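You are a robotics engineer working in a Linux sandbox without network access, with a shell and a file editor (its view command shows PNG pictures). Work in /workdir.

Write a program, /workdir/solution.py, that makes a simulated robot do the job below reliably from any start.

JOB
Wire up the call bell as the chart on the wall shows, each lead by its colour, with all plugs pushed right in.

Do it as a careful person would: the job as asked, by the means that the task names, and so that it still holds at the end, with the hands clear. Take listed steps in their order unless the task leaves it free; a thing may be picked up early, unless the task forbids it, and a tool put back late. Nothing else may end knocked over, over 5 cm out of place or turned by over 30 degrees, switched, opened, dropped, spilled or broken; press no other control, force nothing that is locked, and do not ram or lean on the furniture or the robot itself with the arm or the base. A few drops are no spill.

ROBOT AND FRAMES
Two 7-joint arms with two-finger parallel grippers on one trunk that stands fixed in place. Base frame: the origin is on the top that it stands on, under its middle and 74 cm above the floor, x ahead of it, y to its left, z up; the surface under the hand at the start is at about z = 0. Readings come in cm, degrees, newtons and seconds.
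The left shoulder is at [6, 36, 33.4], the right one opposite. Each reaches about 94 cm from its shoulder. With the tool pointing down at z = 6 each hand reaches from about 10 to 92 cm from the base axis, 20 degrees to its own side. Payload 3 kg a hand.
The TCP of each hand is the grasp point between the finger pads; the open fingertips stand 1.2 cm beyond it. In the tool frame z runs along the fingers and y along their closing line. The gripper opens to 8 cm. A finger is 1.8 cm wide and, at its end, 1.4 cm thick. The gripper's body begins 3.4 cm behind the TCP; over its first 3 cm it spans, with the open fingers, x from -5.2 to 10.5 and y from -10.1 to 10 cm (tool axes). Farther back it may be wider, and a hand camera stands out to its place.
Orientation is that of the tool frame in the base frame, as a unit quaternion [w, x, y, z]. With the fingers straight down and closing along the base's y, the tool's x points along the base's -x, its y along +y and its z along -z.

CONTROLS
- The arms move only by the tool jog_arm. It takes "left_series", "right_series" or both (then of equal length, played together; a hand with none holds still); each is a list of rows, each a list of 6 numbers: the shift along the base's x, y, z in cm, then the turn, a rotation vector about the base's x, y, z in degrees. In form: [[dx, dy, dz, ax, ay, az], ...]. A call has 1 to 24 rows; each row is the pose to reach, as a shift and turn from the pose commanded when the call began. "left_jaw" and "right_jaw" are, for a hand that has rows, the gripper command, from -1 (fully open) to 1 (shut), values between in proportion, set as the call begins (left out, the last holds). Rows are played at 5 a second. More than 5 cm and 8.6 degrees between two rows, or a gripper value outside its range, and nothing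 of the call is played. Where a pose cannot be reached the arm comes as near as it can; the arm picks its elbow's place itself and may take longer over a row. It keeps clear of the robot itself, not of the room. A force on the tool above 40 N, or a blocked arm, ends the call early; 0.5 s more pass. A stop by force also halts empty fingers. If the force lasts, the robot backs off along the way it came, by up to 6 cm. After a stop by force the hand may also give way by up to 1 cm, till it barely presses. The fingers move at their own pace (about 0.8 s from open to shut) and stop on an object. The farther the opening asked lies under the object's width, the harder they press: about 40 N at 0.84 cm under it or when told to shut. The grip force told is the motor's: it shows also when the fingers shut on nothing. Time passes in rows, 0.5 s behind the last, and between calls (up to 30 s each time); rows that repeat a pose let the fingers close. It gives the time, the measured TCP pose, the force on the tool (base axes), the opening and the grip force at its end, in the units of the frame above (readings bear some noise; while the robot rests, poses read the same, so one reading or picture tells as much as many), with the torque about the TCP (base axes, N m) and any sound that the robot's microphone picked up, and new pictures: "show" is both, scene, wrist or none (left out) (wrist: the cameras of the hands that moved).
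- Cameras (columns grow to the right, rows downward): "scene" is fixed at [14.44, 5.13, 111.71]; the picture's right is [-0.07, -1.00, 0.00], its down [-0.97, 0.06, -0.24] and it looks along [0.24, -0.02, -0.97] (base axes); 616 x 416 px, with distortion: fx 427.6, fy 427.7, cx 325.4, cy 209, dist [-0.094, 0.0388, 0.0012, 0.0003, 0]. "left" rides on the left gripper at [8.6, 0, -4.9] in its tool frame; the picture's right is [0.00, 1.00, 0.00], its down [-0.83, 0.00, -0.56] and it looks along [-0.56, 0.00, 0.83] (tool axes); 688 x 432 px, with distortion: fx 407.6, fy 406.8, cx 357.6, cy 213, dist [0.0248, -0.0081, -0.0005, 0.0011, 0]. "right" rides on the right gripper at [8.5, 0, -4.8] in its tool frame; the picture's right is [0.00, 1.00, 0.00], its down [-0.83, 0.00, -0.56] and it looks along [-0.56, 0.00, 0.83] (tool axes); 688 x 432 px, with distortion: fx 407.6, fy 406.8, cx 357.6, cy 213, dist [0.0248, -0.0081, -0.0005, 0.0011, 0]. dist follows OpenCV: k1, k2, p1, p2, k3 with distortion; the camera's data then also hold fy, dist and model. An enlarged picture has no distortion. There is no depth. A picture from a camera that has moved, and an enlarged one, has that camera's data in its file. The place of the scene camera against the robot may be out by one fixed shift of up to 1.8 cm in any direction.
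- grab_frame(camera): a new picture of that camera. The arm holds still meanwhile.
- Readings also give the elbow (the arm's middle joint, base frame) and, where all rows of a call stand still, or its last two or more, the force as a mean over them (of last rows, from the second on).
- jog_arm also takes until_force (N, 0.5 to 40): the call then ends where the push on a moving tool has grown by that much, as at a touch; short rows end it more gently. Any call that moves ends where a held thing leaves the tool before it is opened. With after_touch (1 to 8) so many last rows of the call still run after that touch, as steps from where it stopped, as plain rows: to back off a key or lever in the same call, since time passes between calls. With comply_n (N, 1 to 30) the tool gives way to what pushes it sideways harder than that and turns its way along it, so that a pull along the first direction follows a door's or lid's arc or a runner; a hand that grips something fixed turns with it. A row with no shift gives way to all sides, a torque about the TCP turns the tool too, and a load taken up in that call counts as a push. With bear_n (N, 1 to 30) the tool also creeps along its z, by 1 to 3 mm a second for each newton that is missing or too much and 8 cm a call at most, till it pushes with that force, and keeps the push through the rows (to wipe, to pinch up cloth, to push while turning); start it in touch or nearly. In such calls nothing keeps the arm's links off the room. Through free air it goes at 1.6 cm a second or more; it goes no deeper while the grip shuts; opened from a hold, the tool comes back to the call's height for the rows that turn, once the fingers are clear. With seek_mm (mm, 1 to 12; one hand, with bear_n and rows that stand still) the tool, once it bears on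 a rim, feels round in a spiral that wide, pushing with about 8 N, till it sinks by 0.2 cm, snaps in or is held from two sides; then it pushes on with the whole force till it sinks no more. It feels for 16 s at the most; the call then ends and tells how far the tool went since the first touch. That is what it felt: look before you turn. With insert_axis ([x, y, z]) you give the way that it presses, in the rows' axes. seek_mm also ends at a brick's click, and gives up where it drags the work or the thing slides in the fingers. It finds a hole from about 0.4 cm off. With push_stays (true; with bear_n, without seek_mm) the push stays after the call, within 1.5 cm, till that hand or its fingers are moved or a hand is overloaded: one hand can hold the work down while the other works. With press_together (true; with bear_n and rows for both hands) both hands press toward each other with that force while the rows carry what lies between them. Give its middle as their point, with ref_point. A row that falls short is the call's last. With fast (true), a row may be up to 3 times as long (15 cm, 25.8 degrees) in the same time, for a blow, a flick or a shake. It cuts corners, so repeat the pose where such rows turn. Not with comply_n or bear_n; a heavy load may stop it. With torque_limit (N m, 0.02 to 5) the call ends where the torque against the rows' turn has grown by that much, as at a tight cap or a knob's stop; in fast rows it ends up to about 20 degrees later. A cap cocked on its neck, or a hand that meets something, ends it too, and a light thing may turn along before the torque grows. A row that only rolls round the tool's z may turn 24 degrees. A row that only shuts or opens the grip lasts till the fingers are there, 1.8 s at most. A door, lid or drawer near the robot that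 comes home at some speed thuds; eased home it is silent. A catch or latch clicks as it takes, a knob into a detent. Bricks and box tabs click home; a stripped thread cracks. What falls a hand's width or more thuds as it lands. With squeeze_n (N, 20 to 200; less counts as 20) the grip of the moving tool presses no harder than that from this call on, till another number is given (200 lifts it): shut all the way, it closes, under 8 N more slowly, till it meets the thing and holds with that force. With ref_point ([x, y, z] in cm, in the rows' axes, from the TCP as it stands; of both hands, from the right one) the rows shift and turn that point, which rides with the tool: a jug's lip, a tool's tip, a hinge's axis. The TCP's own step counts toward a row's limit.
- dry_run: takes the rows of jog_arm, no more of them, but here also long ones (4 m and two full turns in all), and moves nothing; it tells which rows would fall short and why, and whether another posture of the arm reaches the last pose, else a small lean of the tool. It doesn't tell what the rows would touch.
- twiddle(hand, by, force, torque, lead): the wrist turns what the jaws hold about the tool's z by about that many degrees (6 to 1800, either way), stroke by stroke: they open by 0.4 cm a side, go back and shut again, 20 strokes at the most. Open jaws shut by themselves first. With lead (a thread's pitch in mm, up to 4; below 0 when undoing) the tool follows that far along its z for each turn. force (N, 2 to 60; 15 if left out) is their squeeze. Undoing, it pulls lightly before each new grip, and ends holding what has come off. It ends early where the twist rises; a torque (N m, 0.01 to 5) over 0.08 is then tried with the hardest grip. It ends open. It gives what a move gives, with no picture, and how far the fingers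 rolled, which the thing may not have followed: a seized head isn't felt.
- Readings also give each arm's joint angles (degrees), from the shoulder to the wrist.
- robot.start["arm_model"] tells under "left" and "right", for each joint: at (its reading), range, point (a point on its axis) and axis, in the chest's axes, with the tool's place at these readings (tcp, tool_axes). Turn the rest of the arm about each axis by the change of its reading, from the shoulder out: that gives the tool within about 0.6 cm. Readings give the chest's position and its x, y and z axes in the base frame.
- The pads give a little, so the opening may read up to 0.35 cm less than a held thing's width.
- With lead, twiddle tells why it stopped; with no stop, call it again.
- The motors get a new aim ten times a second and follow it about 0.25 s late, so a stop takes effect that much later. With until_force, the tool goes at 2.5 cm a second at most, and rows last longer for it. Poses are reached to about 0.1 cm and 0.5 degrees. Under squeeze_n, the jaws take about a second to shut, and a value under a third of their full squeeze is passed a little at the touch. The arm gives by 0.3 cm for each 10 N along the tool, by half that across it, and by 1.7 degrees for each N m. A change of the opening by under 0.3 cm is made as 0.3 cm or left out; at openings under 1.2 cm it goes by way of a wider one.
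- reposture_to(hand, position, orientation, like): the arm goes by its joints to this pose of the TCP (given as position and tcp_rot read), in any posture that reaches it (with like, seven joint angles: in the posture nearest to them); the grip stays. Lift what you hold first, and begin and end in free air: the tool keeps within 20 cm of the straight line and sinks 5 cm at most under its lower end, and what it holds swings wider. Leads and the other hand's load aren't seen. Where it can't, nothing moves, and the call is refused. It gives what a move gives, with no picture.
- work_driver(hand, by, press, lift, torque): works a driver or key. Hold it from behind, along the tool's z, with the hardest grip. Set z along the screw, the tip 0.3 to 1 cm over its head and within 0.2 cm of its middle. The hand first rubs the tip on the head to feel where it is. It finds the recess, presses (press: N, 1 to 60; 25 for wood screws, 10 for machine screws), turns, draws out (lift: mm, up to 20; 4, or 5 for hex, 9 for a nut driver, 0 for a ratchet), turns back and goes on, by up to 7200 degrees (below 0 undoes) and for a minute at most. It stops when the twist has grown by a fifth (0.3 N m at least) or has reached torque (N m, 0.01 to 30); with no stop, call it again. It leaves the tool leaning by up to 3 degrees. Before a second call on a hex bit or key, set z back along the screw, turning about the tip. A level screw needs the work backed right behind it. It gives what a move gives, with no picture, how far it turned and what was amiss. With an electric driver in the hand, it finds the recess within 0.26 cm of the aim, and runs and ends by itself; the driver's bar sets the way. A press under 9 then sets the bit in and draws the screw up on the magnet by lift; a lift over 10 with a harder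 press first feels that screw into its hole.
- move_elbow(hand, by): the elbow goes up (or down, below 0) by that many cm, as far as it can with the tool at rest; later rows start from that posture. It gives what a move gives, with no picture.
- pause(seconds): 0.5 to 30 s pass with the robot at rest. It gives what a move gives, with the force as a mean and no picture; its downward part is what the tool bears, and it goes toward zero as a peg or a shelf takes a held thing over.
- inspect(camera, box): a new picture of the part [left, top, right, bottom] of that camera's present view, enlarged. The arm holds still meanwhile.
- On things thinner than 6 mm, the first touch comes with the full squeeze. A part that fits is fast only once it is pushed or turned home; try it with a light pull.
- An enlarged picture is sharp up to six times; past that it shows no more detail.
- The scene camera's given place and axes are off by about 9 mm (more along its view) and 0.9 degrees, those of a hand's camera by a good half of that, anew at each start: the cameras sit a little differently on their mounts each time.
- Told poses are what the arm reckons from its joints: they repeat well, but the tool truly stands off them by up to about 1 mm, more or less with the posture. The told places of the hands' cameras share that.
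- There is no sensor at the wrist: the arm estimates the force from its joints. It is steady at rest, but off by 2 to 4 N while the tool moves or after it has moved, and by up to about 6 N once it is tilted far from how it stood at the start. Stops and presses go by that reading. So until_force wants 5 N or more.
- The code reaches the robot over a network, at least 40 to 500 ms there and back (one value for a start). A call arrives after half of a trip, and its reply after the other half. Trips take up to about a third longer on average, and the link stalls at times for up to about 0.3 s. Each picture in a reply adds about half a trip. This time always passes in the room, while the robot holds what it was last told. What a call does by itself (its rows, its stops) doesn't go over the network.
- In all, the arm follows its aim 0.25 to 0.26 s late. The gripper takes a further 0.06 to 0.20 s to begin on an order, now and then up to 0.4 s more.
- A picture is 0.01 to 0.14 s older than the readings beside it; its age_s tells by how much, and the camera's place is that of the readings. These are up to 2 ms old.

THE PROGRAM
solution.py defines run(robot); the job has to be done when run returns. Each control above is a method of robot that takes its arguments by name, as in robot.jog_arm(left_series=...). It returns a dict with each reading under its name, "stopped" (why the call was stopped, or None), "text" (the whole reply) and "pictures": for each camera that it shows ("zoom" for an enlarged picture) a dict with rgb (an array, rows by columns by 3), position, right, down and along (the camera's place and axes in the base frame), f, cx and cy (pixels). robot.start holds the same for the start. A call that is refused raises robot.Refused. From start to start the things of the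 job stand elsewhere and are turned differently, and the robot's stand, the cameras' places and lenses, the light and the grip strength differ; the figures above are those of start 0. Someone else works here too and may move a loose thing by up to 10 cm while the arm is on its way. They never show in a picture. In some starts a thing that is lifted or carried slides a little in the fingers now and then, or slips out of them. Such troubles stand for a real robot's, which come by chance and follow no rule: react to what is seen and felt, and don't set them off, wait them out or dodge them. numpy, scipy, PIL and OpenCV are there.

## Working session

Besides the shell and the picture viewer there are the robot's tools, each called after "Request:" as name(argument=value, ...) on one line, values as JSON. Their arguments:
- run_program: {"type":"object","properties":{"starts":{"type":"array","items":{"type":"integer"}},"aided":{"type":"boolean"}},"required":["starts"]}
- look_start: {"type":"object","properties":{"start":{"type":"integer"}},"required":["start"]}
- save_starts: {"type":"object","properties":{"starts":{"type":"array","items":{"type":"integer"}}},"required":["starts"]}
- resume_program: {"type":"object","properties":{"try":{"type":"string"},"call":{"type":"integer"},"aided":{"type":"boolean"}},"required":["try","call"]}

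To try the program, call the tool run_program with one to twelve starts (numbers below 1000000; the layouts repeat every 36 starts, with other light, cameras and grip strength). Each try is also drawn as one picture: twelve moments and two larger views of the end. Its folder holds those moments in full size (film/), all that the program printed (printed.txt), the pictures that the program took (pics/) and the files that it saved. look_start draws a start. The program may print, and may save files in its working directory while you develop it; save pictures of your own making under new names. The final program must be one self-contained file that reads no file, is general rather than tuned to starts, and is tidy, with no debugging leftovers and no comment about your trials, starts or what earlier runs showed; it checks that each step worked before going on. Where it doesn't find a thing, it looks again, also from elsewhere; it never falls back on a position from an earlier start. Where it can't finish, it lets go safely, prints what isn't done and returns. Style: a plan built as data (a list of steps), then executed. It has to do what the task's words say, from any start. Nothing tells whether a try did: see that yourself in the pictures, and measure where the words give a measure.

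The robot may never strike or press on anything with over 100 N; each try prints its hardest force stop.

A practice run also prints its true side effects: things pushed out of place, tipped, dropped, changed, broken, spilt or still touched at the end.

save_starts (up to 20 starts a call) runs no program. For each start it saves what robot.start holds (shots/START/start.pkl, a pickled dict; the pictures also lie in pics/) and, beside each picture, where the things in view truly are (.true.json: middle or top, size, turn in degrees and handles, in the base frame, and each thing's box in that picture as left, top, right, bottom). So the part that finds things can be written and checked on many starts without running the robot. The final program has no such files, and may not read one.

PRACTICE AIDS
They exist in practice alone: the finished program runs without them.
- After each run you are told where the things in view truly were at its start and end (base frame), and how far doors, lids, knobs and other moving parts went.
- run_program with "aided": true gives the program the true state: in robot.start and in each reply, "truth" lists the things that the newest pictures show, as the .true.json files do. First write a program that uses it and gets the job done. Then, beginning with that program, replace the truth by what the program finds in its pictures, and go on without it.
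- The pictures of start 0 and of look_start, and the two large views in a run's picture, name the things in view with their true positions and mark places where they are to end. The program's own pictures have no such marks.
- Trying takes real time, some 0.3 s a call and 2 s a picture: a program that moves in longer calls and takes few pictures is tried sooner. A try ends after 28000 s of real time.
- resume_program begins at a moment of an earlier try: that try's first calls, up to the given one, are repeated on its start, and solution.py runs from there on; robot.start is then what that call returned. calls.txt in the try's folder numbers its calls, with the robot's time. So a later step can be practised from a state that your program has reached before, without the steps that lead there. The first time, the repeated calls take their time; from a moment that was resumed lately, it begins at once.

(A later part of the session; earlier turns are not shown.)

```bash
cd /workdir && cat src/60_plugs.py src/65_clutter.py
```

```text
# ---------------------------------------------------------------- plugs

def ramp(value, zero, one):
    return np.clip((value - zero) / (one - zero), 0, 1)


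def colour_shares(rgb, wood):
    """For each lead colour, how much each pixel is of it (0 to 1). wood is how the board looks in that light."""
    balanced = rgb * (WOOD / wood) + 1.0
    r, g, b = np.moveaxis(balanced / balanced.sum(-1, keepdims=True), -1, 0)
    shares = {"red": ramp(r - g, 0.24, 0.44),
              "green": ramp(g - np.maximum(r, b), -0.04, 0.18),
              "blue": ramp(b - np.maximum(r, g), -0.06, 0.14),
              "yellow": ramp(g - b, 0.18, 0.29) * ramp(r - g, -0.02, 0.04)}
    light = balanced[..., 0] / WOOD[0]
    dark = np.maximum(ramp(light, 0.58, 0.36), ramp(light, 0.8, 0.5) * ramp(r - b, 0.24, 0.14))
    gloss = cv2.morphologyEx(dark, cv2.MORPH_CLOSE, cv2.getStructuringElement(cv2.MORPH_ELLIPSE, (9, 9))) * ramp(r - b, 0.2, 0.12)
    shares["black"] = np.maximum(dark, gloss) * ramp(np.max(list(shares.values()), axis=0), 0.5, 0.1)
    return shares


class Plug:
    """A plug by its shoulder (where the pin leaves the body) and the way its pin points."""

    def __init__(self, colour, shoulder, axis):
        self.colour, self.shoulder, self.axis = colour, np.array(shoulder, float), unit(axis)
        self.side = unit(np.cross(UP, self.axis))
        self.top = np.cross(self.axis, self.side)
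        self.frame = np.array([self.axis, self.side, self.top]).T
        self.middle = self.at(-BODY_LENGTH / 2)
        self.pin = PIN_LENGTH[colour]

    def at(self, along):
        return self.shoulder + np.multiply.outer(along, self.axis)

    def local(self, points):
        return (points - self.shoulder) @ self.frame

    def varied(self, change):
        """Shifted along, across and up (cm), then swung sideways and upward (degrees) about its middle."""
        axis = unit(self.frame @ np.r_[1.0, np.tan(np.radians(change[3:]))])
        return Plug(self.colour, self.middle + self.frame @ change[:3] + axis * BODY_LENGTH / 2, axis)

    def headed(self, yaw, shift=0.0):
        """Lying level with that heading, its middle shifted."""
        axis = turn("z", yaw)[:, 0]
        return Plug(self.colour, self.middle + shift + axis * BODY_LENGTH / 2, axis)

    def carries(self, pose, to):
        """Where a pose that rides with this plug is when the plug lies like the plug to."""
        turned = to.frame @ self.frame.T
        return Pose(to.shoulder + turned @ (pose.p - self.shoulder), turned @ pose.R)

    def hoop(self, along, radius):
        angles = np.linspace(0, 2 * np.pi, 20, endpoint=False)
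        return self.at(along) + radius * (np.outer(np.cos(angles), self.side) + np.outer(np.sin(angles), self.top))


def outside(points, corners):
    """How far each of points lies outside the convex outline of corners, in the plane."""
    rim = corners[cv2.convexHull(corners.astype(np.float32), returnPoints=False)[:, 0]]
    normals = unit((np.roll(rim, -1, 0) - rim)[:, ::-1] * [1, -1])
    return (points @ normals.T - (rim * normals).sum(1)).max(1)


class BoardMap:
    """A picture laid flat on a level plane before the boxes: where each colour is seen."""

    SCALE = 10

    def __init__(self, view, room, height=BOARD_TOP + BODY_RADIUS):
        self.view, self.room, self.corner = view, room, room.world([0, 48, height])
        rgb, self.points, self.seen = view.flatten(self.corner, -room.left, -room.inward, (96, 46), self.SCALE)
        self.seen &= view.project(self.points)[..., 1] < view.project(view.told[0] + FINGERTIPS @ view.told[1])[1]
        for level in (BOARD_TOP, BOXES_TOP):
            self.seen &= room.local(self.drop(self.points, room.origin[2] + level))[..., 0] < -0.3
        warm = rgb[self.seen & (rgb[..., 0] > 1.9 * rgb[..., 2])]
        wood = np.median(warm, axis=0) if len(warm) > 500 else WOOD
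        light = cv2.medianBlur(np.where(self.seen, rgb[..., 0], wood[0]).astype(np.uint8), 5 * self.SCALE + 1) / wood[0]
        shares = colour_shares(rgb, wood * np.clip(light, 0.5, 1.3)[..., None])
        self.shares = {colour: (share * self.seen).astype(np.float32) for colour, share in shares.items()}

    def drop(self, points, level=None):
        """Where the camera sees points on the plane, or on another level."""
        eye, level = self.view.eye, self.corner[2] if level is None else level
        return eye + (points - eye) * ((level - eye[2]) / (points[..., 2:] - eye[2]))

    def sample(self, layer, points, order=1):
        offset = (self.corner - self.drop(points)) * self.SCALE
        return map_coordinates(layer, [offset @ self.room.inward, offset @ self.room.left], order=order)

    def labels(self):
        """0 where nothing is seen, 1 for bare ground, and from 2 on the colours in their order."""
        grown = [cv2.dilate(self.shares[colour], np.ones((3, 3))) for colour in COLOURS]
        return (np.argmax([np.full(self.seen.shape, 0.5)] + grown, axis=0) + 1) * self.seen

    def beyond(self, spots, plug, start, end, radius):
        """How far spots on the plane lie outside the outline of the plug's round part from start to end."""
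        return outside(spots, self.drop(np.vstack([plug.hoop(start, radius), plug.hoop(end, radius)]))[:, :2])

    def plugs(self):
        """The loose plugs that the picture shows, the plainest first."""
        candidates, found = [], []
        for colour in COLOURS:
            bodies = (cv2.GaussianBlur(self.shares[colour], (0, 0), 0.45 * self.SCALE) > 0.55).astype(np.uint8)
            _, _, stats, middles = cv2.connectedComponentsWithStats(bodies)
            for area, (column, row) in zip(stats[1:, cv2.CC_STAT_AREA] / self.SCALE ** 2, middles[1:].astype(int)):
                fits = [fit_plug(self.guess(colour, self.points[row, column]), [self])] if 0.25 < area < 16 else []
                if 5.5 < area < 16:
                    fits += self.twins(colour, self.points[row, column])
                for plug, fit in fits:
                    if fit > 0.6:
                        candidates.append((fit * self.sample(self.shares[colour], plug.hoop(-1.5, 0.5)).mean(), plug))
        for _, plug in sorted(candidates, key=lambda candidate: -candidate[0]):
            if all(np.linalg.norm(plug.middle - other.middle) > 1 for other in found):
                found.append(self.pointed(plug))
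        return found

    def guess(self, colour, middle):
        """The best of all headings for a body near middle."""
        along, across = np.meshgrid(np.linspace(-1.4, 1.4, 8), [-1.2, -0.45, 0, 0.45, 1.2])
        weights = np.where(np.abs(across) < 1, 1.0, -1.0)
        axes = np.array([turn("z", yaw)[:, 0] for yaw in range(0, 180, 6)])
        points = middle + along[..., None, None] * axes + across[..., None, None] * np.cross(UP, axes)
        axis = axes[np.argmax((self.sample(self.shares[colour], points) * weights[..., None]).sum((0, 1)))]
        return self.pointed(Plug(colour, middle + axis * BODY_LENGTH / 2, axis))

    def twins(self, colour, middle):
        """Two plugs that touch side by side around middle, each with how well it fits."""
        along, across = np.meshgrid(np.arange(-7.0, 1.3, 0.4), [-0.4, 0.0, 0.4])
        weights = np.select([along > 0, along > -BODY_LENGTH, along > -4.4], [-1.0, 1.0, -0.5], 0.5)

        def score(plug):
            return (self.sample(self.shares[colour], plug.at(along) + across[..., None] * plug.side) * weights).sum()

        centred = Plug(colour, middle + BODY_LENGTH / 2 * self.room.inward, self.room.inward)
        pairs = [[centred.headed(yaw, flank * turn("z", yaw) @ [stagger, BODY_RADIUS, 0]) for flank in (1, -1)]
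                 for yaw, stagger in product(range(0, 360, 10), np.arange(-1.2, 1.3, 0.4))]
        pair = max(pairs, key=lambda pair: sum(map(score, pair)))
        for _ in range(2):
            fits = [fit_plug(plug, [self], pair) for plug in pair]
            pair = [plug for plug, _ in fits]
        return fits if min(fit for _, fit in fits) > 0.7 else []

    def lacks(self, plug):
        """Whether bare ground is seen where the plug's body should be."""
        body = np.vstack([plug.hoop(along, 0.3) for along in np.linspace(0.3 - BODY_LENGTH, -0.3, 5)])
        return (self.sample(self.labels(), body, order=0) == 1).mean() > 0.25

    def pointed(self, plug):
        """The plug, turned end for end if its cable is found at the wrong end."""
        def cable(axis):
            ways = np.array([turn("z", bend) @ axis for bend in range(-30, 31, 5)])
            points = plug.middle - 2.0 * axis - np.linspace(1.0, 2.4, 8)[:, None, None] * ways
            return self.sample(self.shares[plug.colour], points).mean(0).max()

        if cable(plug.axis) + 0.15 * plug.axis @ self.room.inward >= cable(-plug.axis):
            return plug
        return Plug(plug.colour, plug.at(-BODY_LENGTH), -plug.axis)


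class Outline:
    """The spots around a plug's body in one map, save those on other plugs, to hold a guess of its pose against."""

    def __init__(self, board, plug, others=()):
        self.board = board
        near = board.seen & (np.abs(board.points[..., :2] - plug.middle[:2]).max(-1) < 5)
        spots, shares = board.points[near][:, :2], {colour: share[near] for colour, share in board.shares.items()}
        foreign = np.max([share for colour, share in shares.items() if colour not in (plug.colour, "black")], axis=0)
        body = board.beyond(spots, plug, 0, -BODY_LENGTH, BODY_RADIUS)
        use = (body < 0.6) & (foreign < 0.3) & (board.beyond(spots, plug, -BODY_LENGTH, -BODY_LENGTH - 2.5, 0.45) > 0)
        if plug.colour == "black":
            use &= (board.beyond(spots, plug, 0, plug.pin + 0.3, 0.45) > 0) | (body < -0.3)
        for other in others:
            if other.colour in (plug.colour, "black") and 1 < np.linalg.norm(other.middle - plug.middle) < 5:
                use &= board.beyond(spots, other, 0, -BODY_LENGTH, BODY_RADIUS) > 0.15
        self.spots, self.share = spots[use], shares[plug.colour][use]
        self.shown = (body[use] < 0).sum() > 1.5 * board.SCALE ** 2

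    def cover(self, plug, swell=0.0):
        return 0.5 - 0.5 * np.tanh((self.board.beyond(self.spots, plug, 0, -BODY_LENGTH, BODY_RADIUS) - swell) / 0.08)

    def overlap(self, plug):
        cover = self.cover(plug)
        return np.minimum(cover, self.share).sum() / (np.maximum(cover, self.share).sum() + 1e-6)


def fit_plug(plug, boards, others=()):
    """The pose of a lying plug that fits its outline in the maps best, and how well it fits (0 to 1)."""
    level = boards[0].corner[2]
    for _ in range(2):
        outlines = [outline for outline in (Outline(board, plug, others) for board in boards) if outline.shown]
        if not outlines:
            return plug, 0.0

        def misses(change):
            guess = plug.varied(change[:5])
            lying = np.array([guess.middle[2] - level, 4 * guess.axis[2]])
            return np.concatenate([outline.cover(guess, swell) - outline.share for outline, swell in zip(outlines, change[5:])]
                                  + [lying * (30 if len(outlines) == 1 else 6), 7 * change[5:]])

        scales = [1, 1, 1, 30, 30] + [1] * len(outlines)
        plug = plug.varied(least_squares(misses, np.zeros(len(scales)), x_scale=scales, ftol=1e-3, max_nfev=20).x[:5])
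    fit = np.mean([outline.overlap(plug) for outline in outlines])
    if -0.35 < plug.middle[2] - level < 0.2 and abs(plug.axis[2]) < 0.03:
        plug = Plug(plug.colour, np.r_[plug.shoulder[:2], level], plug.axis * [1, 1, 0])
    return plug, fit


# ---------------------------------------------------------------- where to take hold

Grip = namedtuple("Grip", "pose opening least crowding awkward lever skew", defaults=(PLUG_OPENING, 1.0, 0.0, 0.0, 0, 0))


def push_pose(plug, roll=0.0, hold=BODY_HOLD):
    """How the hand holds a plug to push it home: leaning back, so that it stays clear of the boxes."""
    frame = plug.frame @ turn("x", roll)
    return Pose(plug.shoulder + frame @ hold, frame @ attitude(0, PUSH_TILT))


def pinch_pose(point, yaw, tilt, lowest):
    """The fingertips around point, their lowest edge at the height lowest."""
    R = attitude(yaw, tilt)
    return Pose(np.r_[point[:2] - 0.8 * R[:2, 2], lowest + 0.9 * abs(R[2, 0]) + 1.2 * abs(R[2, 2])], R)


def backed(pose):
    """The hand drawn back along its fingers till they are clear of what they held."""
    return pose.shifted(-4.5 * pose.R[:, 2])


def raised(pose, height):
    return pose.shifted((height - pose.p[2]) * UP)


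def hand_is_clear(pose, room, solid):
    """Whether the gripper's body keeps off the boxes, the board and the points solid."""
    corners = np.array([corner for low, high in HAND_BOXES for corner in product(*zip(low, high))])
    x, _, z = room.local(corners @ pose.R.T + pose.p).T
    local = (solid - pose.p) @ pose.R
    inside = ((local[:, None] > HAND_BOXES[:, 0] - [0.3, 0.3, 9]) & (local[:, None] < HAND_BOXES[:, 1] + 0.3)).all(-1)
    return not inside.any() and (z > BOARD_TOP + 0.7).all() and ((x < -0.3) | (z > BOXES_TOP + 0.3)).all()


def crowding(points, pose, opening=PLUG_OPENING, margin=0.1):
    """How much of points lies where the open fingers pass, or between them, as they come down to pose."""
    x, y, z = ((points - pose.p) @ pose.R).T
    reach = opening / 2 + 1.4 + 0.25 * np.minimum(1.2 - z, 4.6)
    depth = np.min([0.9 - np.abs(x), reach - np.abs(y), 1.2 - z], axis=0) + margin
    return np.clip(depth, 0, 0.5).sum()


def natural_heading(plug, anchor):
    """About how the stiff cable turns a loose plug while the lead's other end is in the socket at anchor."""
    back, aside = anchor[0] - plug.middle[0], plug.middle[1] - anchor[1]
    return np.sign(aside) * min(4.4 * back - 14, 75)


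def tethered(plug, anchor):
    """About how a loose plug comes to lie once the lead's other end is in the socket at anchor."""
    offset = (plug.middle - anchor) * [1, 1, 0]
    dragged = plug.headed(0, offset * (min(1.0, TETHER / np.linalg.norm(offset)) - 1))
    return dragged.headed(natural_heading(dragged, anchor))


def sprawl(plugs):
    """About where a lead lies on the board: straight behind each of its loose plugs, and across where the two halves meet."""
    halves = [plug.at(np.arange(-CABLE_LENGTH / 2, plug.pin, 0.25)) for plug in plugs]
    bends = [np.linspace(one[0], other[0], 30) for one, other in combinations(halves, 2)]
    return np.vstack([np.zeros((0, 3))] + halves + bends)


def arch(first, second, room):
    """About where the cable hangs between two sockets."""
    share = np.linspace(0, 1, 160)[:, None]
    depth = 0.41 * np.sqrt(max(CABLE_LENGTH ** 2 - np.sum((second - first) ** 2), 0))
    return first + share * (second - first) - (4 + 4 * depth * share * (1 - share)) * room.inward - 2.5 * UP


class Scene:
    """The points of all that lies and hangs around middle, with their colours, carved out of two top and two side maps."""

    def __init__(self, boards, middle, plugs, solid):
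        self.boards, self.plugs, self.solid, self.room = boards, plugs, solid, boards[0].room
        points = np.mgrid[-22:14:0.25, -17:17:0.25, 0.3:6.6:0.25].reshape(3, -1).T + np.r_[middle[:2], self.room.origin[2]]
        points = points[points[:, 2] > self.room.ground(points)]
        labels = np.array([board.sample(board.labels(), points, order=0) for board in boards])
        filled = (labels != 1).all(0) & labels[:2].any(0)
        votes = np.array([(labels[:, filled] == number + 2).sum(0) for number in range(len(COLOURS))])
        sure = votes.max(0) >= 2
        self.points, self.colours = points[filled][sure], np.array(COLOURS)[votes.argmax(0)[sure]]

    def shadowed(self, line, radius):
        """In how many of the maps each point falls on the image of a round thing along the points line."""
        return sum(cdist(board.drop(self.points), board.drop(line)).min(1) < 1.2 * radius + 0.25 for board in self.boards)


class Spot:
    """A loose plug that is to go into socket: its cable, the clutter around it, and how it can be held and moved.

    anchor is the socket that the lead's other end is in, or goes into first; None if this end goes first.
    partner is the plug at the other end while that is loose, too.
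    """

    def __init__(self, scene, plug, socket, anchor, partner):
        self.scene, self.room, self.plug, self.socket = scene, scene.room, plug, socket
        self.anchor, self.partner, self.tied = anchor, partner, partner is None
        points, mine = scene.points, scene.colours == plug.colour
        self.cable = self.trace(points[mine])
        along, across, up = plug.local(points).T
        own = (np.abs(across) < 1.25) & (up < 1.8) & (along > -BODY_LENGTH - 2) & (along < plug.pin + 0.6)
        links = np.vstack([plug.at(-BODY_LENGTH), self.cable])
        line = np.linspace(links[:-1], links[1:], 4).reshape(-1, 3)
        own |= scene.shadowed(plug.at(np.linspace(-BODY_LENGTH, 0, 10)), BODY_RADIUS) + scene.shadowed(line, 0.2) >= 2
        own &= mine | (scene.colours == "black")
        own |= mine & (cdist(points * [1, 1, 0.55], line * [1, 1, 0.55]).min(1) < 0.9)
        pins = [other.hoop(along, 0.35) for other in scene.plugs for along in np.arange(0, other.pin, 0.3)
                if np.linalg.norm(other.middle - plug.middle) > 1]
        known = [scene.solid] + pins
        self.clutter = np.vstack([points[~own]] + known)
        self.foreign = np.vstack([points[~own & ~mine]] + known)

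    def trace(self, points):
        """The first stretch of the plug's cable, a point for each cm; where it is hidden or bends sharply, the search widens."""
        links, way, squash = [self.plug.at(-BODY_LENGTH - 1)], -self.plug.axis, np.array([1, 1, 0.6])
        while len(links) < TRACED:
            behind = np.vstack([self.plug.at(np.arange(-BODY_LENGTH, 0.0))] + links[:-1])
            fresh = points[cdist(points[:, :2], behind[:, :2]).min(1) > 1.1]
            for leap in (1, 2, 3):
                near = fresh[np.linalg.norm((fresh - links[-1] - leap * way) * squash, axis=1) < 0.65 * leap ** 1.3]
                if len(near) > 4:
                    break
            else:
                break
            way = unit(0.25 / leap * way + unit(near.mean(0) - links[-1]))
            links += list(links[-1] + np.outer(np.arange(1, leap + 1), way))
        return np.array(links)

    def when_taken(self, plug):
        """How the plug, lying like that now, will lie when its turn comes."""
        return plug if self.anchor is None or self.tied else tethered(plug, self.anchor.place)

    def trouble(self, plug, margin):
        """How crowded the plug, lying like that now, will be when its turn comes."""
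        later = self.when_taken(plug)
        if later is plug:
            return crowding(self.clutter, push_pose(plug), margin=margin)
        return max(crowding(self.foreign, push_pose(lying), margin=margin + 0.3) for lying in (plug, later))

    def hindrance(self, pose, opening=PLUG_OPENING, margin=0.1):
        """How crowded a grip is; beside the board, its edge may be in the way as well."""
        tips = pose.p + np.array(list(product((-0.9, 0.9), (-opening / 2 - 1.4, opening / 2 + 1.4), [1.2]))) @ pose.R.T
        astride = self.room.ground(tips, 0.4).max() > max(self.room.ground(tips.mean(0)), tips[:, 2].min() + 0.1)
        return crowding(self.clutter, pose, opening, margin) + 4 * TIGHT * astride

    def push_grip(self):
        poses = [push_pose(self.plug).shifted(aside * self.plug.side) for aside in (0, -0.2, 0.2)]
        grips = [Grip(pose, crowding=self.hindrance(pose), awkward=0.2 * (i > 0)) for i, pose in enumerate(poses)]
        return min(grips, key=lambda grip: grip.crowding + grip.awkward)

    def moving_grips(self):
        """Grips on the body, the pin and the cable; lever is how much limp cable lies between them and the plug."""
        def grips(point, way, lowest, opening, least, awkward, lever=0, skew=0):
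            for tilt, flip in product((0, 12, 24, -12), (0, 180)):
                yaw = heading(way) + flip + skew
                pose = pinch_pose(point, yaw, tilt, lowest)
                if hand_is_clear(pose, self.room, self.scene.solid):
                    crowded = self.hindrance(pose, opening, 0.1 if least > 0.5 else 0.2)
                    crowded += 4 * crowding(body, pose, opening) if lever else 0.0
                    yield Grip(pose, opening, least, crowded, awkward + abs(tilt) / 20 + 1 - np.cos(np.radians(yaw)), lever, skew)

        plug, cable = self.plug, self.cable
        body = np.vstack([plug.hoop(along, BODY_RADIUS) for along in np.linspace(-BODY_LENGTH, 0, 7)])
        for along, lift in product((-1.5, -0.8, -2.2), (0.15, 0.42)):
            yield from grips(plug.at(along), plug.axis, plug.at(along)[2] - BODY_RADIUS + lift, PLUG_OPENING, 1.0,
                             abs(along + 1.5) + lift)
        for along in np.arange(1.5, plug.pin, 0.7):
            yield from grips(plug.at(along), plug.axis, plug.at(along)[2] - 0.55, CABLE_OPENING, THIN, 1.0 + 0.6 * along)
        for i, (skew, opening) in product(range(1, len(cable) - 1), CABLE_GRIPS):
            ground = self.room.ground(cable[i])
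            aloft = max(0.0, cable[i, 2] - ground - 1.1)
            yield from grips(cable[i], cable[i - 1] - cable[i + 1], ground + 0.05 + aloft, opening, THIN,
                             2 + 0.3 * abs(i - 2) + abs(skew) / 14 + min(2.0, 3 * aloft), i, skew)

    def way_out(self):
        """The shift that draws the pin from under whatever lies across it."""
        along, across, up = self.plug.local(self.clutter).T
        over = along[(np.abs(across) < 0.5) & (up > 0.3) & (along > -1.5) & (along < self.plug.pin + 0.3)]
        back = self.plug.pin + 1.0 - np.percentile(over, 10) if len(over) > 5 else 0.0
        return -back * unit(self.plug.axis * [1, 1, 0])

    def relaxed(self, place):
        """How the plug comes to lie at place once it is let go, if the other end of its cable is fast."""
        flank = np.sign(self.plug.middle[1] - self.anchor.place[1])
        bent = heading(self.plug.axis) - natural_heading(self.plug, self.anchor.place)
        return place.headed(natural_heading(place, self.anchor.place) + bent * (not -65 < flank * bent < 0))

    def strain(self, place):
        """A cost for what the cable makes of place: the plug is to stay on its side of the other end, and near enough."""
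        other = self.anchor.place if self.tied else self.partner.middle
        flank, offset = np.sign(self.plug.middle[1] - other[1]), place.middle - other
        cost = 2 * max(0.0, np.linalg.norm(offset) - TETHER - 3) + 3 * max(0.0, 4.5 - flank * offset[1])
        if self.anchor is not None:
            cost += 0.5 * max(0.0, 7 - flank * (place.middle[1] - self.anchor.place[1]))
        return cost

    def open_places(self):
        """Other places for the plug, each with a cost, the best first."""
        places, now = [], heading(self.plug.axis)
        drop = self.room.origin[2] + BOARD_TOP + BODY_RADIUS - self.plug.middle[2]
        for ahead, aside in product(np.arange(-13.5, 19, 1.5), np.arange(-10.5, 11, 1.5)):
            place = self.plug.headed(0.4 * now + 2 * aside, self.room.R @ [ahead, aside, drop])
            place = self.relaxed(place) if self.tied else place
            x = self.room.local(place.middle)[0]
            if -23 < x < -6.5 and self.room.inset(place.middle) > 3 and np.hypot(ahead, aside) > 2.5:
                along, across, _ = place.local(self.clutter).T
                under = ((np.abs(across) < 1.2) & (along > -5) & (along < place.pin + 0.5)).sum()
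                cost = 0.4 * np.hypot(ahead, aside) + self.strain(place) + 0.3 * max(0.0, -16 - x)
                places.append((cost + self.trouble(place, 0.4) + 0.05 * self.trouble(place, 1.3) + 0.02 * under, place))
        return sorted(places, key=lambda entry: entry[0])

    def effort(self, grip, shift):
        """A cost for shifting a grip; the cable to a plug that is in must not be drawn taut."""
        cost = (4 if grip.lever else 2) * grip.crowding + grip.awkward
        if grip.lever and self.tied:
            span = self.cable[grip.lever] + shift - (self.anchor.place - 4 * self.room.inward)
            cost += 4 * max(0.0, np.linalg.norm(span[:2]) + grip.lever - TETHER - 2)
        return cost

    def moves(self, grips, place):
        """Each grip with a cost for moving the plug to place by it: a cable only pulls well."""
        shift = (place.middle - self.plug.middle) * [1, 1, 0]
        pulls = unit((self.cable - self.plug.middle) * [1, 1, 0])
        limp = 0.13 * np.abs(np.cross(pulls, shift)[:, 2]) + 0.4 * np.maximum(0.0, -pulls @ shift)
        return [(self.effort(grip, shift) + grip.lever * limp[grip.lever], grip, place) for grip in grips]

    def tugs(self, grips):
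        """Like moves, for pulls that only draw the plug some way along its cable, where no single move frees it."""
        for bearing, length in product(range(0, 360, 30), (6, 10)):
            shift = length * turn("z", bearing)[:, 0]
            stretches = self.cable - self.cable[np.maximum(np.arange(len(self.cable)) - 5, 0)]
            gains = np.linalg.norm(stretches + shift, axis=1) - np.linalg.norm(stretches, axis=1)
            fit = (gains > 2.5) & (self.room.local(self.cable + shift)[:, 0] < -12) & (self.room.inset(self.cable + shift) > -5)
            place = self.plug.headed(heading(self.plug.axis), shift)
            yield from ((self.effort(grip, shift) + TUG - gains[grip.lever], grip, place)
                        for grip in grips if grip.lever > 2 and fit[grip.lever])

    def move_route(self, grip, place):
        """The poses that take the plug to place: in a hop, or along the board if it is held by its cable or lies under one."""
        now = heading(self.plug.axis)
        swung = place.headed(now + ramp(grip.lever, 8, 3) * (heading(place.axis) - now))
        end = self.plug.headed(now).carries(Pose(grip.pose.p, turn("z", -grip.skew) @ grip.pose.R), swung)
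        if grip.lever:
            end = raised(end, grip.pose.p[2] + self.room.ground(end.p, 2.5) - self.room.ground(grip.pose.p))
        height = max(grip.pose.p[2], end.p[2]) + (0.4 if grip.lever or self.way_out().any() else 2.0)
        return [raised(grip.pose, height), raised(end, height), end.shifted(0.1 * UP)]

    def snagging(self, route):
        """A cost for the cables that the shut fingers would take along on route."""
        poses = [route[0].shifted(shift) for shift in np.linspace(0, route[1].p - route[0].p, 8)]
        return min(8.0, 0.2 * max(crowding(self.foreign, pose, 1.0) for pose in poses))
```

```bash
cd /workdir && sed -n 1,290p src/70_skills.py
```

```text
# ---------------------------------------------------------------- the work

class Socket:
    """gap is how far a plug still stands out of it, or None if it is empty; firm is whether that was pushed to its stop."""

    def __init__(self, place):
        self.place, self.colour, self.gap, self.firm = place, None, None, False

    @property
    def filled(self):
        return self.gap is not None

    @property
    def done(self):
        return self.filled and self.firm and self.gap < HOME_GAP


class Job:
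    """What is known of the call bell, and the steps that wire it."""

    def __init__(self, robot):
        self.rig, self.sockets, self.loose = Rig(robot), [], []
        self.hands = list(self.rig.hands.values())
        self.sightings, self.survey_shifts = [], cycle([0, 4, -4])
        self.lined_up, self.waiting, self.lead = [], [], None
        self.mishaps, self.moves, self.tight = Counter(), [], TIGHT

    @property
    def room(self):
        return self.rig.room

    def hands_for(self, y):
        """Both hands, first the one that works best at y: the one from across."""
        return sorted(self.hands, key=lambda hand: hand.sign * y)

    def ends(self, colour):
        """The two sockets of a lead, the left one first."""
        return [socket for socket in self.sockets if socket.colour == colour]

    def seated(self, socket, gap=0.0):
        return Plug(socket.colour, socket.place - gap * self.room.inward, self.room.inward)

    def unfinished(self):
        """The colours of the leads that are not yet home at both ends."""
        return [colour for colour in COLOURS if sum(socket.done for socket in self.ends(colour)) < 2]

    def solid(self):
        """Points on the plugs that are in."""
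        hoops = [self.seated(socket, socket.gap).hoop(along, BODY_RADIUS)
                 for socket in self.sockets if socket.filled for along in np.arange(-4.0, 0.1, 1.0)]
        return np.vstack([np.zeros((0, 3))] + hoops)

    # -------- looking

    def park(self):
        for hand in self.hands:
            hand.park()

    def survey(self):
        """Finds the sockets from many sides, which also tells how each camera sits on its hand."""
        aside = next(self.survey_shifts)
        self.park()
        for hand, (y, distance, yaw, tilt) in product(self.hands, SURVEY_VIEWS):
            target = self.room.world([0, aside - hand.sign * y, SOCKET_HEIGHT])
            view = self.glance([hand], [camera_pose(target, distance, -hand.sign * yaw * share, tilt) for share in (1, 0.5, 0)])
            self.sightings += [(hand, view, pixel) for pixel in find_rings(view, self.room)]
        for _ in range(2):
            groups = socket_row(self.sightings)
            if len(groups) < 2 * len(COLOURS):
                raise Setback("too few sockets were found")
            places, misses = adjust(groups, self.hands)
        if np.median(np.abs(misses)) > 0.6:
            raise Setback("the pictures of the sockets do not agree")
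        self.sockets = [Socket(place) for place in places]
        middle = (places[0] + places[-1]) / 2
        self.rig.room = Room(np.r_[middle[:2], places[:, 2].mean() - SOCKET_HEIGHT], heading(places[0] - places[-1]) - 90, 0.0)

    def read_chart(self):
        """Gives the sockets their colours, by matching the words on the chart with the words over the sockets."""
        views = {view.remount(hand.mount) for hand, view, _ in self.sightings}
        labels = [socket_words(views, self.room, socket.place) for socket in self.sockets]
        for y, z, distance in CHART_VIEWS:
            poses = [camera_pose(self.room.world([WALL_BEHIND, y, z]), distance, self.room.yaw, tilt) for tilt in (36, 28, 20)]
            wiring = match_chart(chart_rows(self.glance(self.hands[::-1], poses), self.room), labels)
            if wiring:
                for number, colour in wiring.items():
                    self.sockets[number].colour = colour
                return
        self.survey()
        raise Setback("the chart does not match the words over the sockets")

    def glance(self, hands, poses):
        """A picture from the first of poses that one of hands can take."""
        for hand, pose in product(hands, poses):
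            q = hand.best_posture(pose)[1]
            if q is not None:
                hand.other.park()
                if hand.route(q):
                    hand.swing(pose, q)
                    return hand.look()
        raise Setback(f"neither arm can look from {np.round(poses[0].p)}")

    def note_plugs(self, board):
        """Updates the loose plugs with what a map shows, and returns the ones it shows."""
        seated = [board.drop(self.seated(socket, socket.gap).middle) for socket in self.sockets if socket.filled]
        found = [plug for plug in board.plugs() if all(np.linalg.norm(plug.middle - image) > 1.5 for image in seated)]
        shown = board.sample(cv2.erode(board.seen.astype(np.uint8), np.ones((31, 31))),
                             np.reshape([plug.middle for plug in self.loose], (-1, 3)), order=0)
        self.loose = found + [plug for plug, visible in zip(self.loose, shown) if not visible
                              and all(np.linalg.norm(plug.middle - other.middle) > 1.2 for other in found)]
        return found

    def scan_board(self, colour=None):
        """Looks for loose plugs: over the board, or from more and more sides till those of a colour are found."""
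        for y, distance, yaw, tilt in SCAN_VIEWS if colour else SCAN_VIEWS[:2]:
            target = self.room.world([-15, y, 0])
            poses = [camera_pose(target, distance, share * yaw, tilt) for share in (1, 0.5, 0)]
            self.note_plugs(BoardMap(self.glance(self.hands_for(y), poses), self.room))
            if colour and len(self.pairs(colour)) == sum(not socket.filled for socket in self.ends(colour)):
                return

    def pairs(self, colour):
        """The lead's empty sockets, each with a loose plug, in the order that disturbs the second plug least."""
        def disturbance(pairs):
            (socket, first), (other, second) = pairs
            flank = np.sign(second.middle[1] - first.middle[1])
            aside = flank * (second.middle[1] - socket.place[1])
            return 3 * max(0.0, 7 - aside) + max(0.0, aside - 14) + CROSSING * (flank * (other.place[1] - socket.place[1]) < 0)

        sockets = [socket for socket in self.ends(colour) if not socket.filled]
        plugs = [plug for plug in self.loose if plug.colour == colour][:len(sockets)]
        if len(plugs) < 2:
            return [(min(sockets, key=lambda socket: abs(socket.place[1] - plug.middle[1])), plug) for plug in plugs]
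        return min((list(zip(*order)) for order in product(permutations(sockets), permutations(plugs))), key=disturbance)

    def next_plugs(self, colour):
        """The pair that comes next, and the other one if its plug lies close by."""
        pairs = self.pairs(colour)
        return [pair for pair in pairs if np.linalg.norm(pair[1].middle - pairs[0][1].middle) < 13]

    def study(self, colour):
        """Looks at a lead's loose plugs and their cables from above, then from both sides. Returns their spots, the next one first."""
        for _ in range(3):
            if len(self.pairs(colour)) < sum(not socket.filled for socket in self.ends(colour)):
                self.scan_board(colour)
            expected = self.next_plugs(colour)
            if not expected:
                raise Setback(f"no loose {colour} plug was found")
            middle = np.mean([plug.middle for _, plug in expected], axis=0)
            hands = self.hands_for(middle[1] + expected[0][0].place[1])
            poses = [camera_pose(middle - 2 * self.room.inward, distance, 0, tilt)
                     for distance, tilt in product((27, 33), (-8, -16, 0))]
            boards = [BoardMap(self.glance(hands, poses), self.room)]
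            found, pairs = self.note_plugs(boards[0]), self.next_plugs(colour)
            if len(pairs) >= len(expected) and all(plug in found and np.linalg.norm(plug.middle - middle) < 8 for _, plug in pairs):
                break
            self.loose = [plug for plug in self.loose if all(plug is not lost for _, lost in expected)]
        else:
            raise Setback(f"the {colour} plugs were not found again")
        behind = middle - np.clip(self.room.local(middle)[0] + 24, 0, 11) * self.room.inward
        poses = [camera_pose(behind, distance, 0, tilt) for tilt, distance in product((-26, -18, -10), (30, 36))]
        boards.append(BoardMap(self.glance(hands, poses), self.room))
        for side in (1, -1):
            poses = [camera_pose(middle - 1.5 * self.room.inward, distance, side * yaw, tilt)
                     for (yaw, tilt), distance in product(SIDE_VIEWS, (27, 33))]
            boards.append(BoardMap(self.glance(hands, poses), self.room))
        scene = Scene(boards, middle, found, self.solid())
        return [self.spot(scene, plug) for _, plug in pairs]

    def spot(self, scene, rough):
        """Measures a loose plug in all the maps of a scene."""
        plug, fit = fit_plug(rough, scene.boards, scene.plugs)
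        if fit < 0.6 and any(board.lacks(rough) for board in scene.boards):
            raise Setback(f"a {rough.colour} plug was moved")
        sockets, plugs = zip(*self.pairs(rough.colour))
        socket = sockets[plugs.index(rough)]
        other = next(end for end in self.ends(rough.colour) if end is not socket)
        partner = next((loose for loose in plugs if loose is not rough), None if other.filled else rough)
        return Spot(scene, plug if fit >= 0.6 else rough, socket, other if other.filled or plugs.index(rough) else None, partner)

    def neighbours(self, spot):
        """The spots of other leads' loose plugs that lie right beside a spot's."""
        for colour in set(self.unfinished()) - {spot.plug.colour}:
            for _, plug in self.pairs(colour):
                if plug in spot.scene.plugs and np.linalg.norm(plug.middle - spot.plug.middle) < 4:
                    yield self.spot(spot.scene, plug)

    def check(self, *sockets):
        """Measures from straight above how far the plugs stand out of some sockets, or of all that the chart names."""
        sockets = sockets or [socket for socket in self.sockets if socket.colour]
        while sockets:
            group = [socket for socket in sockets if sockets[0].place[1] - socket.place[1] < 19]
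            sockets = sockets[len(group):]
            middle = np.mean([socket.place for socket in group], axis=0)
            Rs = [attitude(self.room.yaw + 180, tilt) for tilt in (-14, -22, -6)]
            poses = [Pose(middle - 0.8 * self.room.inward + height * UP - R @ CAMERA_PLACE, R)
                     for height, R in product((22, 26), Rs)]
            board = BoardMap(self.glance(self.hands_for(middle[1]), poses), self.room, middle[2])
            for socket in group:
                fits = [fit_plug(self.seated(socket, gap), [board]) for gap in np.arange(0, PIN_LENGTH[socket.colour], 0.9)]
                plug, fit = max(fits, key=lambda entry: entry[1])
                along, across, _ = self.seated(socket).local(plug.shoulder)
                inside = fit > 0.55 and abs(across) < 0.6 and -along < 0.8 * plug.pin and plug.axis @ self.room.inward > 0.95
                socket.gap, socket.firm = max(0.0, -along) if inside else None, socket.firm and inside
                note("   CHECK", socket.colour, round(socket.place[1]), round(fit, 2), round(-along, 2), round(across, 2), round(heading(plug.axis)), socket.gap is not None)

    # -------- choosing

    def lead_order(self):
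        """The waiting leads, in the order in which they get least in each other's way."""
        pairs = {colour: self.pairs(colour) for colour in self.waiting}
        plugs = {colour: [tethered(plug, pairs[colour][0][0].place) if second else plug
                          for second, (_, plug) in enumerate(pairs[colour])] for colour in pairs}
        lying = {colour: sprawl([plug for _, plug in pairs[colour]]) for colour in pairs}
        hanging = {colour: arch(*[socket.place for socket in self.ends(colour)], self.room) for colour in pairs}

        def hindrance(points, colour, margin):
            return sum(min(1.0, crowding(points, push_pose(plug), margin=margin) / 6) for plug in plugs[colour])

        def dragging(early, late):
            """Of two leads that cross, the one farther back mostly lies on top, and would be dragged along."""
            if not len(lying[early]) or not len(lying[late]) or cdist(lying[early], lying[late]).min() > 0.8:
                return 0.0
            return 4.0 * ramp(lying[early][:, 0].mean() - lying[late][:, 0].mean(), -1.0, 2.0)

        cost = {(early, late): hindrance(lying[late], early, 0.7) + hindrance(hanging[early], late, 1.0)
                + 0.3 * hindrance(hanging[early], late, 3.0) + dragging(early, late)
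                for early, late in permutations(pairs, 2)}
        return min(permutations(pairs), key=lambda order: sum(cost[pair] for pair in combinations(order, 2)))

    def reach(self, grip, then, hands, finish=()):
        """A hand and a posture above grip from which it can take hold and jog on through then and finish, or None."""
        path, solid = [backed(grip).shifted(6 * UP), backed(grip), grip] + then, self.solid()
        if not all(hand_is_clear(a.towards(b, share), self.room, solid) for a, b in zip(path, path[1:]) for share in (0.5, 1)):
            return None
        path += finish
        path += [backed(path[-1]), raised(backed(path[-1]), LIFTS[-1])]
        options = [(*hand.best_posture(path[0], path[1:], low=True), hand) for hand in hands]
        options = [(min(comfort, 12) - 3 * hands.index(hand), hand, q) for comfort, q, hand in options if q is not None]
        return max(options, key=lambda option: option[0])[1:] if options else None

    def carry_route(self, grip, way_out, socket, roll):
        """The poses from a grip on the board to just before the socket, and the pose with the plug home."""
        home = push_pose(self.seated(socket), roll)
        front = home.shifted(-(PIN_LENGTH[socket.colour] + 0.6) * self.room.inward)
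        over, clear = front.shifted(3.5 * UP), grip.shifted(0.4 * UP + way_out)
        return [grip.shifted(0.4 * UP), clear, raised(clear, over.p[2]), over, front], home

    def reach_socket(self, grip, way_out, socket):
        """A hand, its posture and its roll about the pin for taking a plug straight to its socket, or None."""
        hands = self.hands_for(socket.place[1])
        for rolled, group in ((0, hands), (1, hands[:1]), (1, hands[1:])):
            roll = 8.0 * rolled * group[0].sign
            route, home = self.carry_route(grip, way_out, socket, roll)
            choice = self.reach(grip, route[:3], group, route[3:] + [home])
            if choice:
                return (*choice, roll)
        return None

    def good_places(self, spot, doubt):
        """The open places from which an arm could plug the plug in, even if it lands doubt cm short; the best first."""
        verdicts = []
        for cost, place in spot.open_places()[:150]:
            good = next((good for near, good in verdicts if np.linalg.norm(near - place.middle) < 2.2), None)
            if good is None:
                later = spot.when_taken(place)
                later = later.headed(heading(later.axis) * (1 + 0.15 * doubt), -doubt * self.room.inward)
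                good = self.reach_socket(push_pose(later), np.zeros(3), spot.socket) is not None
                verdicts.append((place.middle, good))
            if good:
                yield cost, place

    def choose_move(self, spot, tolerance, doubt):
        """A hand, its posture, a grip and a route that move a plug to where it can be taken, or None."""
        vain = [held for lay, held in self.moves if np.linalg.norm(lay - spot.plug.middle) < 2.5]
        grips = [grip._replace(crowding=grip.crowding + VAIN * sum(np.linalg.norm(held - grip.pose.p) < 2 for held in vain))
                 for grip in spot.moving_grips()]
        grips = [grip for grip in grips if grip.crowding < tolerance]
        hands = self.hands_for(spot.plug.middle[1] + spot.socket.place[1])
        best, least, failed = None, np.inf, Counter()
        places = self.good_places(spot, doubt) if grips else ()
        for cost, moves in chain([(0.0, spot.tugs(grips))], ((cost, spot.moves(grips, place)) for cost, place in places)):
            if cost > least:
                break
            for effort, grip, place in sorted(moves, key=lambda move: move[0]):
                if cost + effort < least and failed[id(grip)] < 3:
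                    route = spot.move_route(grip, place)
                    total = cost + effort + spot.snagging(route)
```

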